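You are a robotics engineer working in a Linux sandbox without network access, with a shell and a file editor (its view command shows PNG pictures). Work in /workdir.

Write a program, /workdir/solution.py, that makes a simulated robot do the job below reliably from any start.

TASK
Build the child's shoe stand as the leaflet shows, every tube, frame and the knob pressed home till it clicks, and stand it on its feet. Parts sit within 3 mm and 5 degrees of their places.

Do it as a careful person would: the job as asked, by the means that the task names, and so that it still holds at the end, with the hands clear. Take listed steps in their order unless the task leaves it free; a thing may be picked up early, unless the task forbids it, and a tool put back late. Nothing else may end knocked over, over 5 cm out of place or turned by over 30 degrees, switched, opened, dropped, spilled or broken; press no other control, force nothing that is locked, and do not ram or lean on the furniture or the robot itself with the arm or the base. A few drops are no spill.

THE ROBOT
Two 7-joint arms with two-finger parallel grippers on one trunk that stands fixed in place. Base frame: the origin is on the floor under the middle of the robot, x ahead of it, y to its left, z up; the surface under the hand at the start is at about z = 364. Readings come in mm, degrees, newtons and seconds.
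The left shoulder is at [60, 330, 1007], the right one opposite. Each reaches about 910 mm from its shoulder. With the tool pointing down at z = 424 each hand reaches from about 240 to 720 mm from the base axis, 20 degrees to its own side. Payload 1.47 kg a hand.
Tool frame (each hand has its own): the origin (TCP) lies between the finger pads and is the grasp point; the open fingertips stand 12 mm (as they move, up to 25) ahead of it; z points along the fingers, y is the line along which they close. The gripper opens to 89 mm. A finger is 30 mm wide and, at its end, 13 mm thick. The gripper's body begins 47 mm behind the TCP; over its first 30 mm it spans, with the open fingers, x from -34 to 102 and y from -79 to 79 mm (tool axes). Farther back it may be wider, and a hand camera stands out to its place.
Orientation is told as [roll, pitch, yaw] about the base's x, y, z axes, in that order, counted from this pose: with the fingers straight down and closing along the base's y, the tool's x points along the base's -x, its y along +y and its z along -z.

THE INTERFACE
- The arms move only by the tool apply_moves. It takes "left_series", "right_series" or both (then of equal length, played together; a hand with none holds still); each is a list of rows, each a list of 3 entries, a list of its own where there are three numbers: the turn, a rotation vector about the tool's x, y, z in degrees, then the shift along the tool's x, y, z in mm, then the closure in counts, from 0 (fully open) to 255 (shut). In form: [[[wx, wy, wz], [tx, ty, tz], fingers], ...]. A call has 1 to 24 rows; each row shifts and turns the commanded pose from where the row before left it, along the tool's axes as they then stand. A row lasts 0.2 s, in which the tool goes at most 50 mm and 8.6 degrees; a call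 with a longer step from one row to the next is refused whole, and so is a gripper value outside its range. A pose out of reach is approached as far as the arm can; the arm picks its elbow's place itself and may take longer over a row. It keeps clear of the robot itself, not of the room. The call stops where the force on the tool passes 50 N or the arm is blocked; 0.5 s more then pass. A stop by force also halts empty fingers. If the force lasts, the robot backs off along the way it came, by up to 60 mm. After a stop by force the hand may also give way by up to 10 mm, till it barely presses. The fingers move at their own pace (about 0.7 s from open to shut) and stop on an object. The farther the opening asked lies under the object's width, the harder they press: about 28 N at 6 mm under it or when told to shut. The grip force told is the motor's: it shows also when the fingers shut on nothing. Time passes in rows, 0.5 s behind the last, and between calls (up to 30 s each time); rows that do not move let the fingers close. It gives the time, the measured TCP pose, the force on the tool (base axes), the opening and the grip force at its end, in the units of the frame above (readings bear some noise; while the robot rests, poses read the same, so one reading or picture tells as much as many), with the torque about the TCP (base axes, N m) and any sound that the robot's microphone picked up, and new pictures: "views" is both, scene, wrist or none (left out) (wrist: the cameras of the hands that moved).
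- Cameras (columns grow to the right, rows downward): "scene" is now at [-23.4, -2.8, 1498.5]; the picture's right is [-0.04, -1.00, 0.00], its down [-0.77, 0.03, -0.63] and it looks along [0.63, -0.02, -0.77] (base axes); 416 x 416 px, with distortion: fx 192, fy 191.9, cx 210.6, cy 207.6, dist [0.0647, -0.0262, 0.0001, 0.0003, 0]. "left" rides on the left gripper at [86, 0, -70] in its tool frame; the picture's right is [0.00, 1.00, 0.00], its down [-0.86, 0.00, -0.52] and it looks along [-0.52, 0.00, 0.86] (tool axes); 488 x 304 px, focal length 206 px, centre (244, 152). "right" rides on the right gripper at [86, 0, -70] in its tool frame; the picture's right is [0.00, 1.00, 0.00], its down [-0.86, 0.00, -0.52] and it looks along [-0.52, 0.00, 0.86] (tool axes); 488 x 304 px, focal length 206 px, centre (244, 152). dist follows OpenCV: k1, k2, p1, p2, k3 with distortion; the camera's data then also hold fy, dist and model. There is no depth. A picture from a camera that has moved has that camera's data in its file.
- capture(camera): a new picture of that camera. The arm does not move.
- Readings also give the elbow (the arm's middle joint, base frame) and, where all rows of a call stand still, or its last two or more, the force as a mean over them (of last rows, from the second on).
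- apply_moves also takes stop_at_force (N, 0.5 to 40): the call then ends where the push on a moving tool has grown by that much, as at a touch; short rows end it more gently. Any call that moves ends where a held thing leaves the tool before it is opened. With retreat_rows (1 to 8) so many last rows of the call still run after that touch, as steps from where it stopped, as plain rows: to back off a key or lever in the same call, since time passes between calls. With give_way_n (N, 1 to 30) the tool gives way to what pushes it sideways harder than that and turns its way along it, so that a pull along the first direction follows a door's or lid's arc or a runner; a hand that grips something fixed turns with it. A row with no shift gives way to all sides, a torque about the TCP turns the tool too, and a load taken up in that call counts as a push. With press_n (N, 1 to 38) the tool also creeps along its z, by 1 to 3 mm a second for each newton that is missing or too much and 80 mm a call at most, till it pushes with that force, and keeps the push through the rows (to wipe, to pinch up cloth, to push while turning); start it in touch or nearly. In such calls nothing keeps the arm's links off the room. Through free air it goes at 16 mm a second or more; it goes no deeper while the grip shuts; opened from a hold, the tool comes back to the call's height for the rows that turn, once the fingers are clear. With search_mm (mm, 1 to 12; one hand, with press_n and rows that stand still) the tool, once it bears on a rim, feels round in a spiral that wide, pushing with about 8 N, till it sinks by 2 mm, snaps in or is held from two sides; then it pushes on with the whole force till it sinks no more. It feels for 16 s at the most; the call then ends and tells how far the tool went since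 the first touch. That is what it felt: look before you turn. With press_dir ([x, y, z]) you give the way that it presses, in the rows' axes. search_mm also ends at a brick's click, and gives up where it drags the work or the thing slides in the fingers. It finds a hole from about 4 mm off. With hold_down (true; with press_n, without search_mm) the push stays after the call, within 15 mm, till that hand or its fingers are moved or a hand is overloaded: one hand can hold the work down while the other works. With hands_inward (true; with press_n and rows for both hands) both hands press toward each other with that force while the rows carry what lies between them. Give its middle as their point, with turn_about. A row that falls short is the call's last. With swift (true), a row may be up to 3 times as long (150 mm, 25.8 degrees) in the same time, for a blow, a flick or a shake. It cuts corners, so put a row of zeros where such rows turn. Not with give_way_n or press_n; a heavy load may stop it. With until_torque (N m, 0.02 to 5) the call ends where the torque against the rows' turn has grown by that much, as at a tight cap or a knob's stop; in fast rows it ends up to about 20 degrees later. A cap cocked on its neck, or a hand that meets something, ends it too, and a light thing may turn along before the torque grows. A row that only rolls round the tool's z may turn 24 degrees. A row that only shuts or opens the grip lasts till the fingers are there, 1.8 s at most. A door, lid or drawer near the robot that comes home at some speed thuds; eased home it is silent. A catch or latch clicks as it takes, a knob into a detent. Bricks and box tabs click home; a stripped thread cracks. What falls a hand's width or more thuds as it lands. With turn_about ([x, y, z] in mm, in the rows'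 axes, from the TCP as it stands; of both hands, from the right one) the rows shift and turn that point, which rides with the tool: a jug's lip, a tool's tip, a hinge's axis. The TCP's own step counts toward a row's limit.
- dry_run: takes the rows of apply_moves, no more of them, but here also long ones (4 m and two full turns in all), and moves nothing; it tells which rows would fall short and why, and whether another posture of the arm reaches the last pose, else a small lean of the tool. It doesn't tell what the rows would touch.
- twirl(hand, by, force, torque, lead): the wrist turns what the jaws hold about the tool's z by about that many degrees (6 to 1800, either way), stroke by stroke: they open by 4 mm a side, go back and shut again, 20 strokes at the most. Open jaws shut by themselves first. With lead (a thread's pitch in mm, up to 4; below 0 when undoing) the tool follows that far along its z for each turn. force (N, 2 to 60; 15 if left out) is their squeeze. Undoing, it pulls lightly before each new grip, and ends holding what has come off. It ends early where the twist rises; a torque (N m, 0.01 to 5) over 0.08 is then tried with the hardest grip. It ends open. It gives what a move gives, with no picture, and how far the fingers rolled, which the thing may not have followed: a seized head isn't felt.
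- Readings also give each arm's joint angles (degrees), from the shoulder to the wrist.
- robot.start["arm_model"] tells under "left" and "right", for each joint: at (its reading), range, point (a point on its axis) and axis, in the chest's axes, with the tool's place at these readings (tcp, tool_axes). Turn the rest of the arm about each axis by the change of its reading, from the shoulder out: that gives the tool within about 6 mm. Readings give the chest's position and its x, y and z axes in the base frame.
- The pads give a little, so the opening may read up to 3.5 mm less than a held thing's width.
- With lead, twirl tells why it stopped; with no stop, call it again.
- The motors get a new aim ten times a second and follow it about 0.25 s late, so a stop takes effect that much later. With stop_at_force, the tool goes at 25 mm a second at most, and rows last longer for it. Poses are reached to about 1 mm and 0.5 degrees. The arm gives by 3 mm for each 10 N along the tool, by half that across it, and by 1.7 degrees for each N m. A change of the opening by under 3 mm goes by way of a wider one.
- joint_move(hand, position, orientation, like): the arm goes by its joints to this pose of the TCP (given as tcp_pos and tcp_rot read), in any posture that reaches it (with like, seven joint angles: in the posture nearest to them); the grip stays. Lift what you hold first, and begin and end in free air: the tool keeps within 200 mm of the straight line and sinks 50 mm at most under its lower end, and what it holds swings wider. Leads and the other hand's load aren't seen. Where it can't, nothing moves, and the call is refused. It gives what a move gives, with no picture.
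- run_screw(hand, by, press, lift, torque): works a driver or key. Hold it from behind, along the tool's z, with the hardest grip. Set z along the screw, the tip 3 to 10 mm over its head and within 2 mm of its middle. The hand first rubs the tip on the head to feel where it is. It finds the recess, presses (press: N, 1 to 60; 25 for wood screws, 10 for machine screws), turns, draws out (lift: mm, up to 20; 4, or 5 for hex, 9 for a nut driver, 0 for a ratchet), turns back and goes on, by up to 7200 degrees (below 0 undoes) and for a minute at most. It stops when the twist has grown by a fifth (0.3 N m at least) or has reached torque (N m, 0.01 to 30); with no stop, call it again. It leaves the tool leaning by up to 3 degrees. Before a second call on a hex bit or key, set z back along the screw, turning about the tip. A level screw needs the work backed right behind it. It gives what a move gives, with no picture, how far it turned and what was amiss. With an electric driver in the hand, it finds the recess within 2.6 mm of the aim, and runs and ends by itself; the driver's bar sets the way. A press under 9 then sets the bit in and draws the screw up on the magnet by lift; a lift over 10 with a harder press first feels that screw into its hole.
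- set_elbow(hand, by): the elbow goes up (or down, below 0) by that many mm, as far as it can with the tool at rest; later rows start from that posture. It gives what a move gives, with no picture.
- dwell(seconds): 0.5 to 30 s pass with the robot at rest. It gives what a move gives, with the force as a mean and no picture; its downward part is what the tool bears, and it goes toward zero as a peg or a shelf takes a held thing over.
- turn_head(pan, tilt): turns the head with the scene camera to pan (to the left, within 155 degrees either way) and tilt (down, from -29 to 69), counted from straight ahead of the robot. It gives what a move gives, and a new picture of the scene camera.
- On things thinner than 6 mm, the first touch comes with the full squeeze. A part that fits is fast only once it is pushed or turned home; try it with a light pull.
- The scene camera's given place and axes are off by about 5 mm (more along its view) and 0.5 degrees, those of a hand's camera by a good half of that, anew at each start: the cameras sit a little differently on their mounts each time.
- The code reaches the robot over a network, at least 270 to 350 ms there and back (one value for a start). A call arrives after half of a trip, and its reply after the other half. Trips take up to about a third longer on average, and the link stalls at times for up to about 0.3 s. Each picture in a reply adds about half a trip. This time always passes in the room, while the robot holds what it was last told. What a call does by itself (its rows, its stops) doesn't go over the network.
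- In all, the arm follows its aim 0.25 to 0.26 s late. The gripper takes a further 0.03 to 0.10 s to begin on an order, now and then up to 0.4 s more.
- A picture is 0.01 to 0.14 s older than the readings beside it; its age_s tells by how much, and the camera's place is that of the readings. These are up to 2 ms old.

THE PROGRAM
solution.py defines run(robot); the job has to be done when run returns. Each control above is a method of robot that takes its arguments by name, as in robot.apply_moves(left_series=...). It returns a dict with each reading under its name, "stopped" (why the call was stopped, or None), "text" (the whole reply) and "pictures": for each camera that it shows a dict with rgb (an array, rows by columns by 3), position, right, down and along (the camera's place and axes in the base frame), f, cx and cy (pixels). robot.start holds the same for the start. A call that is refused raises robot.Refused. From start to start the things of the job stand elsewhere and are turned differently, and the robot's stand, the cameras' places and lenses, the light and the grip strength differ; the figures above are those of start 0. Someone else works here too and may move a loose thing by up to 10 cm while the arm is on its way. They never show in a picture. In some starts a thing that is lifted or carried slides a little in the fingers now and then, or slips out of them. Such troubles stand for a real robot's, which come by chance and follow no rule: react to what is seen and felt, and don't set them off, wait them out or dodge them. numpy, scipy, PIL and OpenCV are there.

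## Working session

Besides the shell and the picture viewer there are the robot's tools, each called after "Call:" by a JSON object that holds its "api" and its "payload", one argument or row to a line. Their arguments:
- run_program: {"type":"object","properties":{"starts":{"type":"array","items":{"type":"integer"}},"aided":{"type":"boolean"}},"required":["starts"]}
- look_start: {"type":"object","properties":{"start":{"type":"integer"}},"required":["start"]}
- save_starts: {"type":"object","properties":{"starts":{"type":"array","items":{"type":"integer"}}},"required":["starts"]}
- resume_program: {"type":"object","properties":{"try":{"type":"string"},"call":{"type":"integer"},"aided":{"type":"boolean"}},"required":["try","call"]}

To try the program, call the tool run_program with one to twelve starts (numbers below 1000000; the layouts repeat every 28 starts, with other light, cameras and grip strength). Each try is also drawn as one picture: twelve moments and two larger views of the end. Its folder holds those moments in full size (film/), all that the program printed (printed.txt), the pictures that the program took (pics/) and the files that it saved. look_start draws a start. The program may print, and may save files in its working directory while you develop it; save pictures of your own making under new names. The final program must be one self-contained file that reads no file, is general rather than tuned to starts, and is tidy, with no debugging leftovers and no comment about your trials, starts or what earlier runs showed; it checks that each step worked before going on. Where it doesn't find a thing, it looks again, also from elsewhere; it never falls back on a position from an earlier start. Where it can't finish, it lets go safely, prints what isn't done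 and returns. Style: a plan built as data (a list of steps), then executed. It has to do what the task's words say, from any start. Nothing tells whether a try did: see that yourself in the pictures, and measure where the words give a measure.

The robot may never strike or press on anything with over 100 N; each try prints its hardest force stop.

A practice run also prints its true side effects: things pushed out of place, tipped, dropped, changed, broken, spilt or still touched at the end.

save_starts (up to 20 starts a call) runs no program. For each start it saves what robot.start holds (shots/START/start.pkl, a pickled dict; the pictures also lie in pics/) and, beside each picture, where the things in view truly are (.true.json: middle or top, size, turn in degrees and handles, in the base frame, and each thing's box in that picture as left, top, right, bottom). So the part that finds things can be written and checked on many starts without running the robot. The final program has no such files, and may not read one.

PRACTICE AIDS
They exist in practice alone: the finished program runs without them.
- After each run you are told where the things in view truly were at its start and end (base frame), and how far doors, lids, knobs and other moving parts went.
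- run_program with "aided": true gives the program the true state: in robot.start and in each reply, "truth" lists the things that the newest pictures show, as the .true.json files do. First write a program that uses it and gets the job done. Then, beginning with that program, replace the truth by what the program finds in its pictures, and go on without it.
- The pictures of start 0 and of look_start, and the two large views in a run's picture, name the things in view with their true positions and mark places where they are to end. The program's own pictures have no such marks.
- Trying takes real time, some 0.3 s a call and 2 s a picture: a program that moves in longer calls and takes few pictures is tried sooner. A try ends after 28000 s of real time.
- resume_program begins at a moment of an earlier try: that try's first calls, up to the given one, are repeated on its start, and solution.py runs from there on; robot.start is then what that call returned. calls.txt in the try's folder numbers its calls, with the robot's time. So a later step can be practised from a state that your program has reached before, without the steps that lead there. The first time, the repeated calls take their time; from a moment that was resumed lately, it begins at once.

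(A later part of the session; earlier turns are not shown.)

View /tmp/a.png

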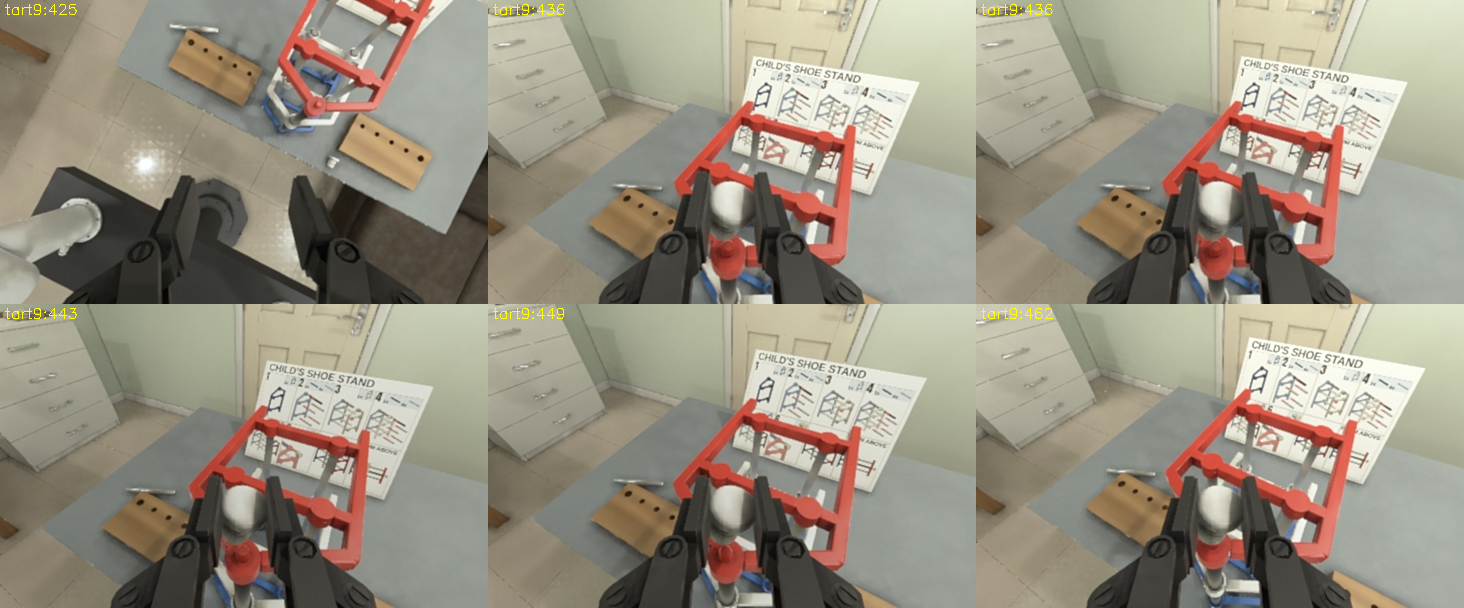

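```bash
cd /workdir && wc -l src/*.py && cp -r src bak/src_026 2>/dev/null; cat src/a_core.py src/b_parts.py
```

```text
  125 src/a_core.py
   81 src/b_parts.py
  257 src/c_vision.py
  278 src/d_plan.py
  165 src/e_arm.py
  288 src/f_bench.py
  711 src/g_job.py
 1905 total
"""Builds the child's shoe stand and stands it on its feet.

The stand is built lying down, apex toward the robot, between the two parts boards:
blue frame, five tubes, white frame, five tubes, red frame, knob. It is then raised
by its handrail. Lengths are in mm, angles in degrees, poses are 4 x 4 matrices.
"""
import contextlib
import itertools

import cv2
import numpy as np
from scipy.spatial.transform import Rotation


class Trouble(Exception):
    """A step did not work."""


class NoHold(Trouble):
    """A hand did not get what it reached for."""


class Missing(Trouble):
    """A thing is nowhere to be seen."""


# ------------------------------------------------------------------ geometry

def rigid(rotation=None, place=(0, 0, 0)):
    pose = np.eye(4)
    if rotation is not None:
        pose[:3, :3] = rotation
    pose[:3, 3] = place
    return pose


def turn(vector):
    return Rotation.from_rotvec(np.asarray(vector, float), degrees=True).as_matrix()


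def turn_of(rotation):
    return Rotation.from_matrix(rotation[:3, :3]).as_rotvec(degrees=True)


def flat(x, y, z, yaw):
    return rigid(turn([0, 0, yaw]), [x, y, z])


def shifted(pose, x=0.0, y=0.0, z=0.0):
    return rigid(None, [x, y, z]) @ pose


def inv(pose):
    return rigid(pose[:3, :3].T, -pose[:3, :3].T @ pose[:3, 3])


def apply(pose, points):
    return np.asarray(points, float) @ pose[:3, :3].T + pose[:3, 3]


def norm(vector):
    return float(np.linalg.norm(vector))


def unit(vectors):
    return vectors / np.maximum(np.linalg.norm(vectors, axis=-1, keepdims=True), 1e-9)


def across(vectors, axes):
    """The parts of the vectors that are square to the axes."""
    return vectors - (vectors * axes).sum(-1, keepdims=True) * axes


def wrap(angle):
    return (angle + 180) % 360 - 180


def heading(vector):
    return float(np.degrees(np.arctan2(vector[1], vector[0])))


def yaw_of(pose):
    return wrap(heading(pose[:3, 1]) - 90)


def lean_of(pose):
    return float(np.degrees(np.arccos(np.clip(pose[2, 2], -1, 1))))


def gap(a, b):
    """Distance and angle between two poses."""
    return norm(a[:3, 3] - b[:3, 3]), norm(turn_of(inv(a) @ b))


def blend(a, b, share):
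    return rigid(a[:3, :3] @ turn(share * turn_of(inv(a) @ b)),
                 a[:3, 3] + share * (b[:3, 3] - a[:3, 3]))


def between(poses, step, angle):
    """The way through the poses in short steps, without the first pose."""
    way = []
    for a, b in zip(poses, poses[1:]):
        distance, turned = gap(a, b)
        count = max(1, int(np.ceil(max(distance / step, turned / angle))))
        way += [blend(a, b, (i + 1) / count) for i in range(count)]
    return way


def tool_at(place, azimuth, tilt):
    """Fingers tilted from straight down toward the azimuth, the camera on top."""
    a, t = np.radians([azimuth, tilt])
    x = np.array([np.cos(t) * np.cos(a), np.cos(t) * np.sin(a), np.sin(t)])
    z = np.array([np.sin(t) * np.cos(a), np.sin(t) * np.sin(a), -np.cos(t)])
    return rigid(np.array([x, np.cross(z, x), z]).T, place)


TOOL_ZERO = np.diag([-1.0, 1.0, -1.0])
MOUNT = rigid(np.array([[0, 1, 0], [-0.855, 0, -0.5186], [-0.5186, 0, 0.855]]).T, [86, 0, -70])


def tool_looking(target, distance, azimuth, tilt):
    """The tool pose whose camera has the target in the middle of its picture."""
    tool = tool_at([0, 0, 0], azimuth, tilt)
    return shifted(tool, *(np.asarray(target, float) - apply(tool @ MOUNT, [0, 0, distance])))


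# ------------------------------------------------------------------ the parts
# A frame's own axes: x from the feet to the apex, z up from its underside.
# A tube's own axes: z along it from its lower end.

NAMES = {"blue": "the blue frame", "white": "the white frame", "red": "the red frame", "knob": "the knob",
         "left": "the left board", "right": "the right board", "shelf": "a shelf tube", "handrail": "a handrail tube"}
TABLE_GUESS = 740.0
SOCKETS = np.array([[-80, 48], [-80, -48], [35, 48], [35, -48], [110, 0]], float)
APEX = 4
FOOT, KNEE, RAIL, BAR = -125.0, 70.0, 78.0, 11.6
TUBE_LENGTH, SOCKET_DEPTH = 140.0, 12.0
TUBE_WIDTH = {"shelf": 13.0, "handrail": 18.0}
BAR_HEIGHT = {"blue": 13.0, "white": 13.0, "red": 17.5}
BOSS_HEIGHT = {"blue": 20.0, "white": 30.0, "red": 18.0}
LEVEL = {"blue": 0.0, "white": 136.0, "red": 282.0, "knob": 300.0}
BOARD_HEIGHT, HOLE_PITCH, HOLE_ROW, HOLE_FLOOR = 27.0, 47.0, 30.0, 5.0
KNOB_HEIGHT, KNOB_WIDTH = 30.0, 27.5
STAND_LENGTH = 300.0
BARS = [((FOOT, s * RAIL), (KNEE + 2, s * RAIL)) for s in (1, -1)] \
    + [((KNEE, s * RAIL), (110, 0)) for s in (1, -1)] \
    + [((u, -RAIL), (u, RAIL)) for u in (-80, 35)]


def bar(a, b, width, low, high):
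    a, b = np.array(a, float), np.array(b, float)
    side = np.array([a[1] - b[1], b[0] - a[0]]) * width / 2 / norm(b - a)
    return np.array([[*q, z] for z in (low, high) for q in (a + side, b + side, b - side, a - side)])


def drum(middle, radius, low, high, corners=24):
    angles = np.arange(corners) * 2 * np.pi / corners
    return np.array([[middle[0] + radius * np.cos(a), middle[1] + radius * np.sin(a), z]
                     for z in (low, high) for a in angles])


class Shape:
    """Convex pieces: those whose outline is traced, and those that only hide edges."""

    def __init__(self, colour, traced, hiding=(), top=0.0, lying=np.eye(4), blur=1.0):
        self.colour, self.traced, self.hiding, self.top = colour, list(traced), list(hiding), top
        self.pieces = self.traced + self.hiding
        self.lying = lying      # its own axes as it lies on the origin
        self.blur = blur        # by how many pixels its edges may seem off


def frame_shape(colour):
    high, boss = BAR_HEIGHT[colour], BOSS_HEIGHT[colour]
    radii = [12.0] * 4 + [14.5]
    if colour == "white":       # only its top faces stand out from the table
        return Shape(colour, [bar(a, b, BAR, high, high) for a, b in BARS]
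                     + [drum(s, r, boss - 0.5, boss - 0.5) for s, r in zip(SOCKETS, radii)],
                     [drum(s, r - 0.6, 0, boss - 1) for s, r in zip(SOCKETS, radii)], high)
    peg = [drum(SOCKETS[APEX], 4.5, boss, boss + 11)] if colour == "red" else []
    return Shape(colour, [bar(a, b, BAR, 0.5, high) for a, b in BARS]
                 + [drum(s, r, 0.5, boss - 0.5) for s, r in zip(SOCKETS, radii)], peg, high)


SHAPES = {colour: frame_shape(colour) for colour in BAR_HEIGHT}
SHAPES["board"] = Shape("wood", [bar((-119.8, 0), (119.8, 0), 119.6, 0.5, BOARD_HEIGHT - 0.5)],
                        top=BOARD_HEIGHT)
SHAPES["knob"] = Shape("pale", [drum((0, 0), 13.6, KNOB_HEIGHT - 0.4, KNOB_HEIGHT - 0.4, 36)], top=KNOB_HEIGHT)
SHAPES["fallen knob"] = Shape("pale", [drum((0, 0), 9.8, 0, 22), drum((0, 0), 13.6, 22, KNOB_HEIGHT - 0.5)], top=16,
                              lying=rigid(turn([0, 79, 0]), [-KNOB_HEIGHT / 2, 0, 9.6]), blur=1.5)
SHAPES.update({name: Shape(colour, [drum((0, 0), TUBE_WIDTH[name] * share, 0, TUBE_LENGTH, 16)], top=TUBE_WIDTH[name] / 2,
                           lying=rigid(turn([0, 90, 0]), [-TUBE_LENGTH / 2, 0, TUBE_WIDTH[name] / 2]), blur=2.0)
               for name, colour, share in (("shelf", "bright", 0.42), ("handrail", "dark", 0.5))})


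def finger_pieces(opening):
    """The fingers and their links in the tool frame, with some margin."""
    pieces = []
    for side in (1, -1):
        inner = max(opening / 2 - 2, 0)
        tip = 26 - 11 * (opening / 89) ** 2
        for boxes in ([(17, inner, inner + 13, tip), (18, inner, inner + 22, -20)],
                      [(20, inner, inner + 27, -17), (22, inner * 0.6, inner * 0.6 + 62, -52)]):
            pieces.append(np.array([[x, side * y, z] for half, near, far, z in boxes
                                    for x in (half, -half) for y in (near, far)]))
    return pieces
```

```bash
cd /workdir && cat src/g_job.py
```

```text
# ------------------------------------------------------------------ the job

TUBE_OPENING, LEANING_OPENING, WIDE_OPENING, KNOB_OPENING, RAIL_OPENING = 44.0, 60.0, 86.0, 55.0, 50.0
KNOB_GRIP = 24.0
GOOD_GRASP = 34.0


def tube_for(socket):
    return "handrail" if socket == APEX else "shelf"


class Job:
    def __init__(self, robot):
        self.link = Link(robot)
        self.arms = {name: Arm(self.link, name) for name in SIDE}
        self.bench = Bench()
        self.last_hole = None

    # ---------------------------------------------------------- moving about

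    def other(self, arm):
        return self.arms["right" if arm.name == "left" else "left"]

    def way(self, arm, goal):
        bench = self.bench
        boxes = bench.boxes(bench.piece(arm.load.name) if arm.load else ()) + ([bench.table()] if bench.sides else [])
        return find_way(arm.name, arm.aim, goal, arm.balls, boxes)

    def travel(self, arm, goal, **options):
        """Takes a hand and its load to a pose, after the other hand has made way."""
        self.park(self.other(arm))
        way = self.way(arm, goal)
        if gap(arm.pose, goal)[0] > 60 and ((arm.strained and not arm.load) or not arm.can_follow(*way)):
            log('  unwind', arm.name, arm.reading("joint angles"), arm.strained)  # DEV
            self.park(arm)
            way = self.way(arm, goal)
        arm.go(*way, **options)

    def park(self, arm):
        """Takes a hand aside and unwinds its arm."""
        if gap(arm.pose, arm.rest)[0] > 10:
            try:
                arm.go(*self.way(arm, arm.rest), step=48, angle=8.4)
            except Trouble as error:  # DEV
                log('  park trouble', error, arm.reading("joint angles"))  # DEV
                arm.move(shifted(arm.aim, x=-40, z=max(40, 1180 - arm.aim[2, 3])))  # DEV
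                arm.swing(arm.rest)  # DEV
            except Trouble:
                arm.move(shifted(arm.aim, x=-40, z=max(40, 1180 - arm.aim[2, 3])))
                arm.swing(arm.rest)
        if arm.strained or (arm.twist > 20 and not arm.load):
            with contextlib.suppress(Trouble):
                arm.swing(arm.rest)

    def holder(self, name):
        return next((arm for arm in self.arms.values() if arm.holds and arm.load.name == name), None)

    # ---------------------------------------------------------- looking

    def look(self, arm):
        view = arm.look()
        if arm.holds and arm.load.name in self.bench.poses:
            self.bench.move(arm.load.name, arm.pose @ arm.load.pose)
        return view

    def overview(self, x=375, azimuth=0, tilt=52):
        """A view of the whole table, from the nearer empty hand held high."""
        arm = min(self.arms.values(), key=lambda arm: (arm.load is not None, abs(arm.pose[1, 3])))
        self.travel(arm, tool_at([x, arm.side * 50, 1290], azimuth, tilt), step=48, angle=8.4)
        view = arm.look()
        with contextlib.suppress(Trouble):
            arm.swing(arm.rest)
        return view

    def rough_layout(self, view):
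        found = {colour: search(view, colour, self.bench.z)[0] for colour in FRAMES}
        boards = sorted(search(view, "board", self.bench.z, count=2), key=lambda item: -item[1][1, 3])
        found.update(zip(SIDE, boards))
        if len(found) < 5 or min(score for score, _ in found.values()) < 0.06:
            return None
        return {name: pose for name, (_, pose) in found.items()}

    def survey(self):
        bench = self.bench
        for arm in self.arms.values():
            arm.swing(arm.rest)
        for elsewhere in ((), (450, 10, 50), (420, -10, 60)):
            scene = self.overview(*elsewhere)
            rough = self.rough_layout(scene)
            if rough:
                break
        else:
            raise Trouble("the frames and the boards were not all found")
        bench.poses = dict(rough)
        middle = (rough["left"][:3, 3] + rough["right"][:3, 3]) / 2
        all_views = []
        for arm in sorted(self.arms.values(), key=lambda arm: arm.eye is not scene.eye):
            views = []
            for x, y, distance, azimuth, tilt in ((70, 190, 400, 0, 31), (30, 60, 340, -85, 28),
                                                  (30, 150, 340, 55, 25), (80, 130, 380, -20, 55)):
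                self.travel(arm, tool_looking(middle + [x, arm.side * y, 0], distance, arm.side * azimuth, tilt),
                            step=48, angle=8.4)
                views.append(arm.look())
            self.park(arm)
            for name, pose in bench.poses.items():
                if arm.side * (pose[1, 3] - middle[1]) > -100:
                    fit = bench.spot(views[0], name, pose[:3, 3], 130)
                    bench.poses[name] = fit.pose if fit else pose
            bench.calibrate(views)
            bench.read_stock(views, arm.name)
            all_views += views
        bench.near, bench.far, bench.sides, bench.leaflet = table_limits(
            scene, bench.z, middle[1], [box_corners(item) for item in bench.things()])
        knob = bench.spot_knob(all_views, [bench.poses[board][:3, 3] for board in SIDE], 135, least=1)
        if knob:
            bench.poses["knob"] = knob.pose
        log({k: np.round(six(v)[[0, 1, 2, 5]], 1).tolist() for k, v in bench.poses.items()}, bench.near, bench.far, bench.sides, bench.leaflet)  # DEV

    def places_for(self, name):
        """Where to look for a thing: where it was, where it seems to be from above, then all over the table."""
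        bench = self.bench
        last = bench.middle(name, bench.poses[name]) if name in bench.poses else bench.astray.get(name)
        if last is not None:
            yield last
        if name not in TUBE_WIDTH:
            for pose in bench.guesses(self.overview(), name)[:3]:
                yield pose[:3, 3]
        sweep = [np.array([x, y, bench.z]) for y in np.linspace(bench.sides[0] + 130, bench.sides[1] - 130, 5)
                 for x in (bench.near + 100, bench.far - 120)]
        yield from sorted(sweep, key=lambda place: 0 if last is None else norm(place - last))

    def views_of(self, place, name):
        """Views of a place from up to three sides."""
        arm = next((arm for arm in self.arms.values() if arm.load), self.arms["left" if place[1] > 0 else "right"])
        azimuth = outward(arm.name, place)
        for ahead, aside in ((0, 0), (-70, 110), (-70, -110)):
            target = apply(flat(*place, azimuth), [ahead, arm.side * aside, 0])
            tools = [tool_looking(target, distance, azimuth, tilt) for distance in (290, 350, 420) for tilt in (32, 42, 52, 62)]
            tool = next((tool for tool in tools if spare_reach(arm.name, tool) > 10
                         and room([tool], arm.balls, self.bench.boxes([name]), arm.name) > 25), None)
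            if tool is not None:
                self.travel(arm, tool)
                yield self.look(arm)

    def find(self, name):
        """Looks for a thing that is not where it was; returns the views in which it was found."""
        bench = self.bench
        for place in self.places_for(name):
            views = self.views_of(place, name)
            if name == "knob":
                fit = bench.spot_knob(list(views), [place], 200, least=2)
            elif name in bench.astray:
                fit = bench.spot_slanted(list(views), name, place)
            else:
                fit = next(filter(None, (bench.spot(view, name, place, 220) for view in views)), None)
            log('  find', name, place, *((six(fit.pose), fit.count, fit.share) if fit else [None]))  # DEV
            if fit:
                bench.move(name, fit.pose)
                return [trace.view for trace in fit.traces]
        raise Missing(f"{NAMES[name]} was not found")

    def approach(self, name, choose):
        """Brings a hand to where choose() wants it, looks, and goes on till the thing stays put."""
        bench, sure = self.bench, False
        if name not in bench.poses:
            self.find(name)
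        for _ in range(5):
            arm, hover, choice = choose()
            before = bench.poses[name]
            self.travel(arm, hover)
            shown = bench.update(self.look(arm), name)
            if not shown and not sure:
                self.find(name)
            distance, turned = gap(before, bench.poses[name])
            if (shown or sure) and distance < 12 and turned < 5:
                return arm, choice
            sure = distance < 5 and turned < 2
        raise Trouble(f"{NAMES[name]} did not stay in place")

    def review(self):
        """Checks from above that no frame or board has been moved, and finds those that have."""
        bench, view = self.bench, self.overview()
        for name in [name for name in (*FRAMES, *SIDE) if name not in (*bench.built, *bench.astray)]:
            x, y = bench.poses[name][:2, 3]
            there = search(view, kind(name), bench.z, (x - 12, x + 12, y - 12, y + 12))[0][0]
            best, pose = search(view, kind(name), bench.z, (x - 130, x + 130, y - 130, y + 130))[0]
            log('  review', name, there, best, gap(pose, bench.poses[name])[0])  # DEV
            if best > 1.3 * there:
                if name in SIDE and abs(wrap(yaw_of(pose) - yaw_of(bench.poses[name]))) > 90:
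                    pose = pose @ flat(0, 0, 0, 180)
                bench.poses[name] = pose
                self.find(name)

    # ---------------------------------------------------------- taking and pressing home

    def take(self, arm, tool, name, width, pose):
        """Comes straight down on a part that lies at this pose, and grips it."""
        high = arm.pose[2, 3] - tool[2, 3]
        arm.settle(shifted(tool, z=high), within=1.0)
        if arm.press(high, 4, step=5) and arm.pose[2, 3] - tool[2, 3] > (4 if name in FRAMES else 9):
            arm.go(shifted(arm.aim, z=50))
            raise NoHold(f"something was in the way of the {arm.name} hand")
        opening = opening_at(arm.closure)
        arm.grip(SHUT)
        arm.load = Load(name, width, inv(arm.pose) @ pose, opening)
        log('  took', name, arm.opening, six(inv(tool) @ arm.pose))  # DEV
        if not arm.holds:
            arm.release(60)
            raise NoHold(f"the {arm.name} hand did not get hold of {NAMES[name]}")
        arm.load.pose[1, 3] -= (inv(arm.pose) @ tool)[1, 3]

    def press_home(self, arm, home, clear, forces, feel):
        """Lowers the load, from so far over its home, till it clicks. Returns whether it did."""
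        tool, heard = home @ inv(arm.load.pose), self.link.snaps()

        def high():
            return arm.pose[2, 3] - tool[2, 3]

        def ended():
            return self.link.snaps() > heard or not arm.holds or high() < -7

        def press(force):
            arm.press(high() + 4 + force, force)
            log('  press', force, arm.pose[:3, 3] - tool[:3, 3], arm.force, arm.opening, self.link.snaps() - heard)  # DEV

        arm.settle(shifted(tool, z=clear))
        for force in forces:
            press(force)
            on_rim = not ended() and high() > 4
            if on_rim and feel:
                arm.feel_round()
                log('  search', arm.pose[:3, 3] - tool[:3, 3], arm.force, self.link.snaps() - heard)  # DEV
            if on_rim or ended():
                break
        else:                                   # it is in, but has slid in the fingers: a new grip sets that right
            arm.grip(closure_for(arm.load.width + 10))
            arm.move(shifted(tool, z=max(high(), 3)), step=5)
            arm.grip(SHUT)
            log('  regrip', arm.opening)  # DEV
            if not ended():
                press(forces[-1])
        if self.link.snaps() > heard:
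            return True
        missed = high() < -7
        arm.go(shifted(arm.pose, z=clear + 5 - high()), step=15)
        if missed:
            raise Trouble(f"{NAMES[arm.load.name]} went past its place")
        return False

    # ---------------------------------------------------------- frames

    def plan_frame(self, colour, goal):
        """A hand, a grasp and a way for a frame: to its goal, or else to where it can be gripped better."""
        bench = self.bench
        start, boxes = bench.poses[colour], bench.boxes([colour])
        for worst in (GOOD_GRASP, np.inf):
            plan = plan_carry(colour, start, goal, boxes, worst)
            if plan:
                return plan, goal
            for place in itertools.islice(bench.free_places(colour, start), 60):
                plan = plan_carry(colour, place, goal, boxes, worst - 2) and plan_carry(colour, start, place, boxes)
                if plan:
                    return plan, place
        raise Trouble(f"no way was found for {NAMES[colour]}")

    def see_load(self, arm):
        """Corrects how a frame lies in the fingers; returns the view."""
        view, name = arm.look(), arm.load.name
        fit = self.bench.fit([view], name, arm.pose @ arm.load.pose, FREE)
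        if not fit.good(90, 0.7):
            slides = [rigid(turn([0, angle, 0]), [x, 0, 0]) for angle in range(-25, 26, 5) for x in (-10, 0, 10)]
            fit = max([fit] + [self.bench.fit([view], name, arm.pose @ slide @ arm.load.pose, FREE) for slide in slides],
                      key=lambda fit: fit.count * fit.share)
        log('  in hand', six(inv(arm.pose) @ fit.pose @ inv(arm.load.pose)), fit.count, fit.share, arm.opening)  # DEV
        if not arm.holds or not fit.good(60, 0.5):
            raise Trouble(f"{NAMES[name]} is not as it should be in the fingers")
        arm.load.pose = inv(arm.pose) @ fit.pose
        self.bench.move(name, fit.pose)
        return view

    def carry_frame(self, colour, goal):
        """Takes a frame to just over its goal, laying it down on the way if need be."""
        bench = self.bench

        def choose():
            (hand, grasp, way), end = self.plan_frame(colour, goal)
            log('  plan', hand, grasp[:3, 3], heading(grasp[:3, 1]) + 90, np.degrees(np.arccos(-grasp[2, 2])), len(way), six(end))  # DEV
            self.arms[hand].closure = closure_for(BAR_OPENING)
            return self.arms[hand], shifted(bench.poses[colour], z=45) @ grasp, (grasp, way, end)

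        for _ in range(3):
            arm, (grasp, way, end) = self.approach(colour, choose)
            pose = bench.poses[colour]
            self.take(arm, pose @ grasp, colour, BAR, pose)
            way = [shifted(pose, z=way[1][2, 3] - way[0][2, 3])] + way[2:]
            arm.go(way[0] @ inv(arm.load.pose), step=20)
            self.see_load(arm)
            arm.go(*[step @ inv(arm.load.pose) for step in between(way, 30, 7)], step=50, angle=8)
            if end is goal:
                return arm
            self.lay_down(arm, end)
        raise Trouble(f"{NAMES[colour]} could not be brought to its place")

    def lay_down(self, arm, pose):
        """Lays the frame that hovers over this place on the table."""
        colour = arm.load.name
        self.see_load(arm)
< truncated lines 310-419 >
...    bench, load, taker = self.bench, giver.load, self.other(giver)
        offer, grasp = plan_handover(giver.name, taker.name, held, least_tilt(taker.name, [over]) or 55,
                                     np.array([590, 0, bench.z + 430]))
        self.travel(giver, offer)
        tool = giver.pose @ held @ grasp
        taker.closure = closure_for(opening)
        taker.go(tool @ flat(0, 0, -70, 0))
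        taker.go(tool, step=10)
        taker.settle(tool)
        taker.grip(SHUT)
        off = (inv(taker.pose) @ giver.pose @ held @ grasp)[:3, 3] * [1, 0, 1]
        taker.load = Load(load.name, load.width, shifted(inv(grasp), *off), TUBE_OPENING)
        log('  handover', taker.opening, giver.opening, six(inv(tool) @ taker.pose), taker.force, giver.reading("joint angles"), taker.reading("joint angles"))  # DEV
        if not taker.holds:
            taker.release(70, straight_up=False)
            raise NoHold(f"the {taker.name} hand did not get hold of {NAMES[load.name]}")
        giver.release(70, straight_up=False)
        bench.poses.pop(load.name, None)
        return taker

    def set_straight(self, arm, colour, socket):
        """Passes a tube that may have slid or turned to the other hand, and feels how far it then stands out."""
        bench = self.bench
        arm = self.hand_over(arm, arm.load.pose @ END_OVER_END @ flat(0, 0, -10, 0), WIDE_OPENING, bench.over(colour, socket))

        def on_rim():
            return shifted(self.spun(arm, bench.seat(colour, socket)), x=-10, z=SOCKET_DEPTH)

        self.approach(colour, lambda: (arm, shifted(on_rim(), z=45) @ inv(arm.load.pose), None))
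        if not arm.press(70, 3):
            raise Trouble(f"the end of {NAMES[arm.load.name]} was not felt")
        log('  gauge', (arm.pose @ arm.load.pose)[2, 3] - on_rim()[2, 3], arm.force)  # DEV
        arm.load.pose = arm.load.pose @ flat(0, 0, on_rim()[2, 3] - (arm.pose @ arm.load.pose)[2, 3], 0)
        arm.go(shifted(arm.aim, z=30), step=15)
        return arm

    def take_tube(self, colour, socket):
        """Takes a new tube; or one that was lost, which may have dropped into its hole or its socket."""
        bench, name = self.bench, tube_for(socket)
        if name not in bench.astray:
            return self.draw_tube(colour, socket, [(board, place) for board in SIDE
                                                   for place, there in bench.stock[board].items() if there == name])
        if name not in bench.poses:
            for place, opening in ((self.last_hole, TUBE_OPENING), ((colour, socket), LEANING_OPENING)):
                with contextlib.suppress(NoHold):
                    return self.draw_tube(colour, socket, [place], opening)
        arm = self.pick_up_tube(name)
        return self.hand_over(arm, arm.load.pose, LEANING_OPENING, bench.over(colour, socket))

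    def spun(self, arm, pose):
        """An upright pose of the load, spun about its axis so that the hand has reach and room."""
        load, boxes = arm.load, self.bench.boxes([arm.load.name])
        spin = -facing(arm.name, pose @ inv(load.pose))
        return max((pose @ flat(0, 0, 0, spin + turned) for turned in (0, 15, -15, 30, -30)),
                   key=lambda pose: min(4, spare_reach(arm.name, pose @ inv(load.pose)),
                                        room([pose @ inv(load.pose)], hand_balls(load.opening), boxes, arm.name)))

    def fit_upright(self, arm, colour, home, clear, swivels):
        """Presses a held tube or the knob home at a place on a frame, and lets go.

        The swivels are guesses, tried in turn, at how far it has turned between the pads.
        """
        load, as_taken = arm.load, arm.load.pose

        def aim():
            return self.spun(arm, self.bench.poses[colour] @ home)

        for attempt, swivel in enumerate(swivels):
            load.pose = rigid(turn([0, swivel, 0])) @ as_taken
            self.approach(colour, lambda: (arm, shifted(aim(), z=clear + 25) @ inv(load.pose), None))
            if self.press_home(arm, aim(), clear, (10, 20), feel=attempt > 0):
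                return arm.release(45, straight_up=lean_of(arm.aim) > 115)
        load.pose = as_taken
        raise Trouble(f"{NAMES[load.name]} did not click home")

    def fit_tube(self, colour, socket):
        bench, name = self.bench, tube_for(socket)
        arm = self.holder(name)
        arm = self.set_straight(arm, colour, socket) if arm else self.take_tube(colour, socket)
        self.fit_upright(arm, colour, inv(bench.poses[colour]) @ bench.seat(colour, socket), 22, (0, 0))
        bench.filled[colour].add(socket)
        del bench.astray[name]

    # ---------------------------------------------------------- the knob

    def take_knob(self, home):
        bench = self.bench
        if "knob" in bench.astray:      # it may have dropped onto its peg
            bench.poses.setdefault("knob", shifted(bench.poses["red"] @ home, z=2))

        def attitudes(hand, pose, cap):
            if lean_of(pose) > 45:      # tilting the hand outward will set it upright
                return [(heading(pose[:3, 2]), tilt) for tilt in (0, 10, 20)]
            least = least_tilt(hand, [apply(bench.poses["red"] @ home, [0, 0, KNOB_GRIP + 45]), cap], tilts=range(20, 60, 5))
            return [(outward(hand, cap) + turned, tilt) for turned in range(-90, 91, 30) for tilt in range(least or 60, 60, 5)]

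        def grasp():
            pose = bench.poses["knob"]
            cap = apply(pose, [0, 0, KNOB_GRIP])
            choices = [(tilt + 0.1 * abs(wrap(azimuth - outward(hand, cap))) + 0.02 * abs(cap[1] - SHOULDER[hand][1]),
                        hand, tool_at(cap, azimuth, tilt) @ rigid(None, [0, 0, -14]))
                       for hand in SIDE for azimuth, tilt in attitudes(hand, pose, cap)]
            for _, hand, tool in sorted(choices, key=lambda item: item[0]):
                if spare_reach(hand, tool) > 10 and room([tool, shifted(tool, z=35), shifted(tool, z=70)],
                                                         hand_balls(KNOB_OPENING), bench.boxes(["knob"]), hand) > 1:
                    self.arms[hand].closure = closure_for(KNOB_OPENING)
                    return self.arms[hand], shifted(tool, z=55), inv(pose) @ tool
            raise Trouble("the knob is out of reach")

        arm, tool = self.approach("knob", grasp)
        pose = bench.poses["knob"]
        self.take(arm, pose @ tool, "knob", KNOB_WIDTH, pose)
        arm.go(shifted(arm.aim, z=50), step=20)
        return arm

    def fit_knob(self):
        bench = self.bench
        home = flat(*SOCKETS[APEX], BOSS_HEIGHT["red"], 0)
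        self.fit_upright(self.holder("knob") or self.take_knob(home), "red", home, 18, (0, 0, 3, -3, 6, -6, 9, -9))
        bench.poses["knob"] = bench.poses["red"] @ home
        bench.add_built("knob")

    # ---------------------------------------------------------- raising the stand

    def plan_raising(self):
        """The hand, its pose in front of the handrail, and its grasp in the blue frame's axes."""
        bench = self.bench
        base = bench.poses["blue"]
        way = raising_way(base, bench.standing_place())
        choices = []
        for hand, height, turned, tilt in itertools.product(SIDE, (190, 115), (0, 10, 20, 30, 40), (85, 95, 105, 112, 120)):
            grasp = tool_at([*SOCKETS[APEX], height], 180 - SIDE[hand] * turned, tilt)
            spare = min(spare_reach(hand, way[-1] @ grasp), 45)
            if spare > 5:
                choices.append((0.4 * turned + 0.2 * abs(tilt - 100) + 25 * (height < 150) - 0.4 * spare, hand, grasp))
        for _, hand, grasp in sorted(choices, key=lambda item: item[0])[:40]:
            arm, ready = self.arms[hand], base @ grasp @ rigid(None, [0, 0, -70])
            approach = find_way(hand, arm.aim, ready, hand_balls(RAIL_OPENING), bench.boxes())
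            if arm.can_follow(*approach, *[pose @ grasp for pose in way[::2]]):
                log('  raise', hand, grasp[:3, 3], heading(grasp[:3, 1]) + 90, np.degrees(np.arccos(-grasp[2, 2])))  # DEV
                return arm, ready, grasp
        raise Trouble("no hand can raise the stand")

    def see_stand(self):
        """Finds from above how the stand rests; returns whether it is on its feet."""
        bench, view = self.bench, self.overview()
        middle = apply(bench.poses["blue"], [0, 0, STAND_LENGTH / 2])
        attitudes = [flat(0, 0, 0, 0), rigid(turn([0, -90, 0]), [STAND_LENGTH / 2, 0, -FOOT])]
        points = frame_balls("blue")[:, :3]

        def score(poses):
            return sum(np.minimum(view.sample(view.map(colour), view.project(
                (poses[:, None, :3, :3] @ (points + [0, 0, LEVEL[colour]])[None, :, :, None])[..., 0]
                + poses[:, None, :3, 3])), 0.4).mean(1) for colour in ("blue", "red"))

        along = heading(bench.poses["blue"][:3, 1]) - 90
        turned = np.array([flat(0, 0, bench.z, along + yaw) @ attitude for yaw in range(-30, 31, 6) for attitude in attitudes])
        batches = [shifted(turned, middle[0] + x, middle[1] + y) for x in range(-160, 161, 8) for y in range(-80, 81, 8)]
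        poses, scores = np.vstack(batches), np.concatenate([score(batch) for batch in batches])
        log('  stand seen', scores.max(), six(poses[scores.argmax()]))  # DEV
        if scores.max() < 0.35:
            raise Trouble("the stand was not found on its feet or lying as it was built")
        bench.move("blue", poses[scores.argmax()])
        return lean_of(bench.poses["blue"]) > 45

    def raise_stand(self):
        bench = self.bench
        if self.see_stand():
            return
        self.find("red")
        for arm in self.arms.values():
            self.park(arm)
        arm, ready, grasp = self.plan_raising()
        arm.closure = closure_for(RAIL_OPENING)
        self.travel(arm, ready)
        base = bench.poses["blue"]
        if arm.move(base @ grasp, step=5, stop_at_force=4):
            arm.go(ready)
            raise Trouble("something was in the way of the hand at the handrail")
        arm.grip(SHUT)
        arm.load = Load("red", TUBE_WIDTH["handrail"], inv(arm.pose) @ bench.poses["red"], RAIL_OPENING + 4)
        if not arm.holds:
            raise Trouble("the hand did not get hold of the handrail")
        way = [pose @ flat(0, 0, LEVEL["red"], 0) for pose in raising_way(base, bench.standing_place())]
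        arm.go(*[pose @ inv(arm.load.pose) for pose in way[1:]], step=30, angle=5.1)
        for _ in range(3):
            self.see_load(arm)
            if gap(bench.poses["red"], way[-1])[1] < 2.5:
                break
            arm.move(way[-1] @ inv(arm.load.pose), step=15, angle=3)
        arm.press(STAND_LIFT + 20, 3)
        log('  down', six(inv(way[-1]) @ arm.pose @ arm.load.pose), arm.force)  # DEV
        bench.move("red", shifted(way[-1], z=-STAND_LIFT))
        arm.release(80, straight_up=False)
        if not self.see_stand():
            raise Trouble("the stand is not on its feet")

    # ---------------------------------------------------------- trouble

    def put_down(self, arm):
        """Brings a load down on the table, on a free place if it can get to one, and lets go."""
        bench, load = self.bench, arm.load
        boxes = bench.boxes([load.name])

        def suits(place):
            tools = [shifted(place, z=z) @ inv(load.pose) for z in (0, 30, 60)]
            return spare_reach(arm.name, tools[0]) > 5 and room(tools, hand_balls(load.opening), boxes, arm.name) > 8

        if load.name not in bench.built:
            place = next(filter(suits, bench.free_places(load.name, arm.pose @ load.pose)), None)
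            if place is not None:
                with contextlib.suppress(Trouble):
                    self.travel(arm, shifted(place, z=FRAME_HOVER) @ inv(load.pose))
        for _ in range(4):
            if not arm.holds or arm.press(100, 3, step=4):
                break
        if not arm.holds:
            raise Trouble(f"{NAMES[load.name]} slipped from the fingers")
        pose = arm.pose @ load.pose
        bench.move(load.name, pose if load.name in bench.built else bench.resting(load.name, pose))
        arm.release(70, straight_up=load.name not in bench.built)

    def note_loss(self, arm):
        bench, name = self.bench, arm.load.name
        if name not in bench.built:
            place = np.array([*(arm.pose @ arm.load.pose)[:2, 3], bench.z])
            bench.astray[name] = (place + bench.astray.get(name, place)) / 2
            bench.poses.pop(name, None)
        arm.release(60, straight_up=name not in bench.built)

    def recover(self, keep):
        """Takes the hands away; a well held tube or the knob may be kept for another attempt."""
        for arm in self.arms.values():
            if arm.load:  # DEV
                log('  recover', arm.load.name, arm.opening, six(arm.pose))  # DEV
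                arm.look()  # DEV
            if arm.holds and not (keep and (arm.load.name == "knob" or arm.load.name not in self.bench.poses)):
                with contextlib.suppress(Trouble):
                    self.put_down(arm)
            if arm.load and not arm.holds:
                self.note_loss(arm)
            self.park(arm)


SOCKET_NAMES = ("a lower shelf tube", "the other lower shelf tube", "an upper shelf tube",
                "the other upper shelf tube", "a handrail tube")


def tube_steps(colour, order):
    return [(f"press {SOCKET_NAMES[i]} into {NAMES[colour]}", Job.fit_tube, (colour, socket))
            for i, socket in enumerate(order)]


PLAN = [
    ("find the parts", Job.survey, ()),
    ("lay the blue frame in front", Job.lay_base, ()),
    *tube_steps("blue", (0, 1, 2, 3, APEX)),
    ("press the white frame on", Job.fit_frame, ("white",)),
    *tube_steps("white", (1, 0, 3, 2, APEX)),
    ("press the red frame on", Job.fit_frame, ("red",)),
    ("press the knob on", Job.fit_knob, ()),
    ("stand it on its feet", Job.raise_stand, ()),
]
ATTEMPTS = 5


def carry_out(job, action, arguments):
    """Does one step, again if need be. Returns what went wrong in the end, or None."""
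    trouble = None
    for attempt in range(ATTEMPTS):
        try:
            action(job, *arguments)
            return None
        except Trouble as error:
            trouble = error
            log('TROUBLE', job.link.robot.n, error)  # DEV
        last = attempt == ATTEMPTS - 1 or isinstance(trouble, Missing)
        with contextlib.suppress(Trouble):
            job.recover(keep=not last)
        if last:
            break
    return trouble


def run(robot):
    job = Job(robot)
    for number, (text, action, arguments) in enumerate(PLAN):
        if dev_step(job, number, text): continue  # DEV
        trouble = carry_out(job, action, arguments)
        if trouble:
            print(f"Stopped: {trouble}. Not done: " + "; ".join(step[0] for step in PLAN[number:]) + ".")
            return
    print("The shoe stand is built and stands on its feet.")
```

```bash
cd /workdir && sed -n 300,425p src/g_job.py
```

```text
            arm.go(*[step @ inv(arm.load.pose) for step in between(way, 30, 7)], step=50, angle=8)
            if end is goal:
                return arm
            self.lay_down(arm, end)
        raise Trouble(f"{NAMES[colour]} could not be brought to its place")

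    def lay_down(self, arm, pose):
        """Lays the frame that hovers over this place on the table."""
        colour = arm.load.name
        self.see_load(arm)
        arm.go(shifted(pose, z=10) @ inv(arm.load.pose))
        arm.press(16, 3)
        self.bench.poses[colour] = pose
        arm.release(70)
        if not self.bench.update(arm.look(), colour):
            self.find(colour)

    def lay_base(self):
        bench = self.bench
        site = bench.choose_site()
        self.lay_down(self.carry_frame("blue", site), site)
        if gap(bench.poses["blue"], site)[0] > 20:
            raise Trouble("the blue frame is not where it should lie")
        bench.add_built("blue")

    def fit_frame(self, colour):
        bench, below = self.bench, self.bench.built[-1]
        self.review()
        arm = self.carry_frame(colour, shifted(bench.poses["blue"], z=LEVEL[colour]))

        def home():
            return shifted(bench.poses["blue"], z=LEVEL[colour])

        for attempt in range(5):
            if not bench.update(self.see_load(arm), below):
                self.find(below)
            if gap(home(), shifted(arm.pose @ arm.load.pose, z=-FRAME_HOVER))[0] > 12:
                self.travel(arm, shifted(home(), z=FRAME_HOVER) @ inv(arm.load.pose))
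            elif self.press_home(arm, home(), 17, (5, 10, 18), feel=attempt > 0):
                break
        else:
            raise Trouble(f"{NAMES[colour]} did not click home")
        bench.poses[colour] = home()
        bench.add_built(colour)
        arm.release(70)
        bench.update(arm.look(), colour)

    # ---------------------------------------------------------- tubes

    def choose_tube(self, colour, socket, places, opening):
        """(hand, place, tool in the tube's axes) for the handiest of the tubes that stand at these places."""
        bench, choices = self.bench, []
        for hand, place, turned in itertools.product(SIDE, places, (0, 30, -30, 60, -60)):
            seat, owner = bench.seat(*place), place[0]
            top = apply(seat, [0, 0, TUBE_GRIP])
            azimuth = yaw_of(seat) + 180 * (abs(wrap(yaw_of(seat) - outward(hand, top))) > 90) + turned
            tilts = least_tilt(hand, [bench.over(colour, socket)]), least_tilt(hand, [top, top + [0, 0, 50]], azimuth)
            if all(tilts):
                cost = max(tilts) + 0.3 * abs(turned) + 0.02 * SIDE.get(owner, -SIDE[hand]) * top[1] \
                    + 25 * (hand != owner) + 22 * ((owner == "left") != (colour == "blue"))
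                choices.append((cost, hand, place, tool_at(top, azimuth, max(tilts))))
        for _, hand, place, tool in sorted(choices, key=lambda item: item[0]):
            if room([tool, shifted(tool, z=25), shifted(tool, z=50)], hand_balls(opening), bench.boxes(), hand) > 1:
                return hand, place, inv(bench.seat(*place)) @ tool
        raise NoHold("no tube is left within reach")

    def draw_tube(self, colour, socket, places, opening=TUBE_OPENING):
        """Draws a tube for a socket from one of these places; returns the hand that holds it."""
        bench, name = self.bench, tube_for(socket)
        hand, place, tool = self.choose_tube(colour, socket, places, opening)
        arm, owner = self.arms[hand], place[0]
        arm.closure = closure_for(opening)
        self.approach(owner, lambda: (arm, shifted(bench.seat(*place) @ tool, z=50), None))
        pose = bench.seat(*place)
        if owner in SIDE and bench.stock[owner].pop(place[1], None):
            self.last_hole, bench.astray[name] = place, pose[:3, 3]
        self.take(arm, pose @ tool, name, TUBE_WIDTH[name], pose)
        arm.go(shifted(arm.aim, z=50), step=15)
        return arm

    def make_room(self, name):
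        """Lays a loose frame elsewhere, if that lets a hand get at a lying tube."""
        bench = self.bench
        for colour in (colour for colour in FRAMES if colour in bench.poses and colour not in bench.built):
            start, boxes = bench.poses[colour], bench.boxes([colour])
            if plan_pickup(name, bench.poses[name], bench.z, bench.boxes([name, colour])):
                away = (place for place in bench.free_places(colour, start)
                        if room([place], frame_balls(colour), bench.boxes_of(name)) > 30)
                for place in itertools.islice(away, 60):
                    if plan_carry(colour, start, place, boxes):
                        return self.lay_down(self.carry_frame(colour, place), place)
        raise Trouble(f"{NAMES[name]} lies where no hand can take it")

    def pick_up_tube(self, name):
        """Takes a tube that lies about; returns the hand that holds it."""
        bench, views = self.bench, self.find(name)
        for _ in range(4):
            plan = plan_pickup(name, bench.poses[name], bench.z, bench.boxes([name]))
            if not plan:
                self.make_room(name)
                views = self.find(name)
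                continue
            hand, before, grasp, opening = plan
            arm = self.arms[hand]
            arm.closure = closure_for(opening)
            self.travel(arm, shifted(lying_grasp(before, bench.z, *grasp)[0], z=60))
            views.append(arm.look())
            pose = bench.fit(views, name, before, FREE).pose
            pose = bench.poses[name] = flat(*pose[:3, 3], heading(pose[:3, 2])) @ rigid(turn([0, lean_of(pose), 0]))
            log('  pickup', hand, grasp, opening, tube_truth(self, name, before), tube_truth(self, name, pose))  # DEV
            if norm(bench.middle(name, pose) - bench.middle(name, before)) < 8:
                tool, pinched = lying_grasp(pose, bench.z, *grasp)
                self.take(arm, tool, name, TUBE_WIDTH[name], pinched)
                arm.go(shifted(arm.aim, z=60), step=15)
                return arm
        raise Trouble(f"{NAMES[name]} did not stay in place")

    def hand_over(self, giver, held, opening, over):
        """Passes a tube, by its free upper end, to the other hand, which is to take it over this place."""
        bench, load, taker = self.bench, giver.load, self.other(giver)
        offer, grasp = plan_handover(giver.name, taker.name, held, least_tilt(taker.name, [over]) or 55,
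                                     np.array([590, 0, bench.z + 430]))
        self.travel(giver, offer)
        tool = giver.pose @ held @ grasp
        taker.closure = closure_for(opening)
        taker.go(tool @ flat(0, 0, -70, 0))
```

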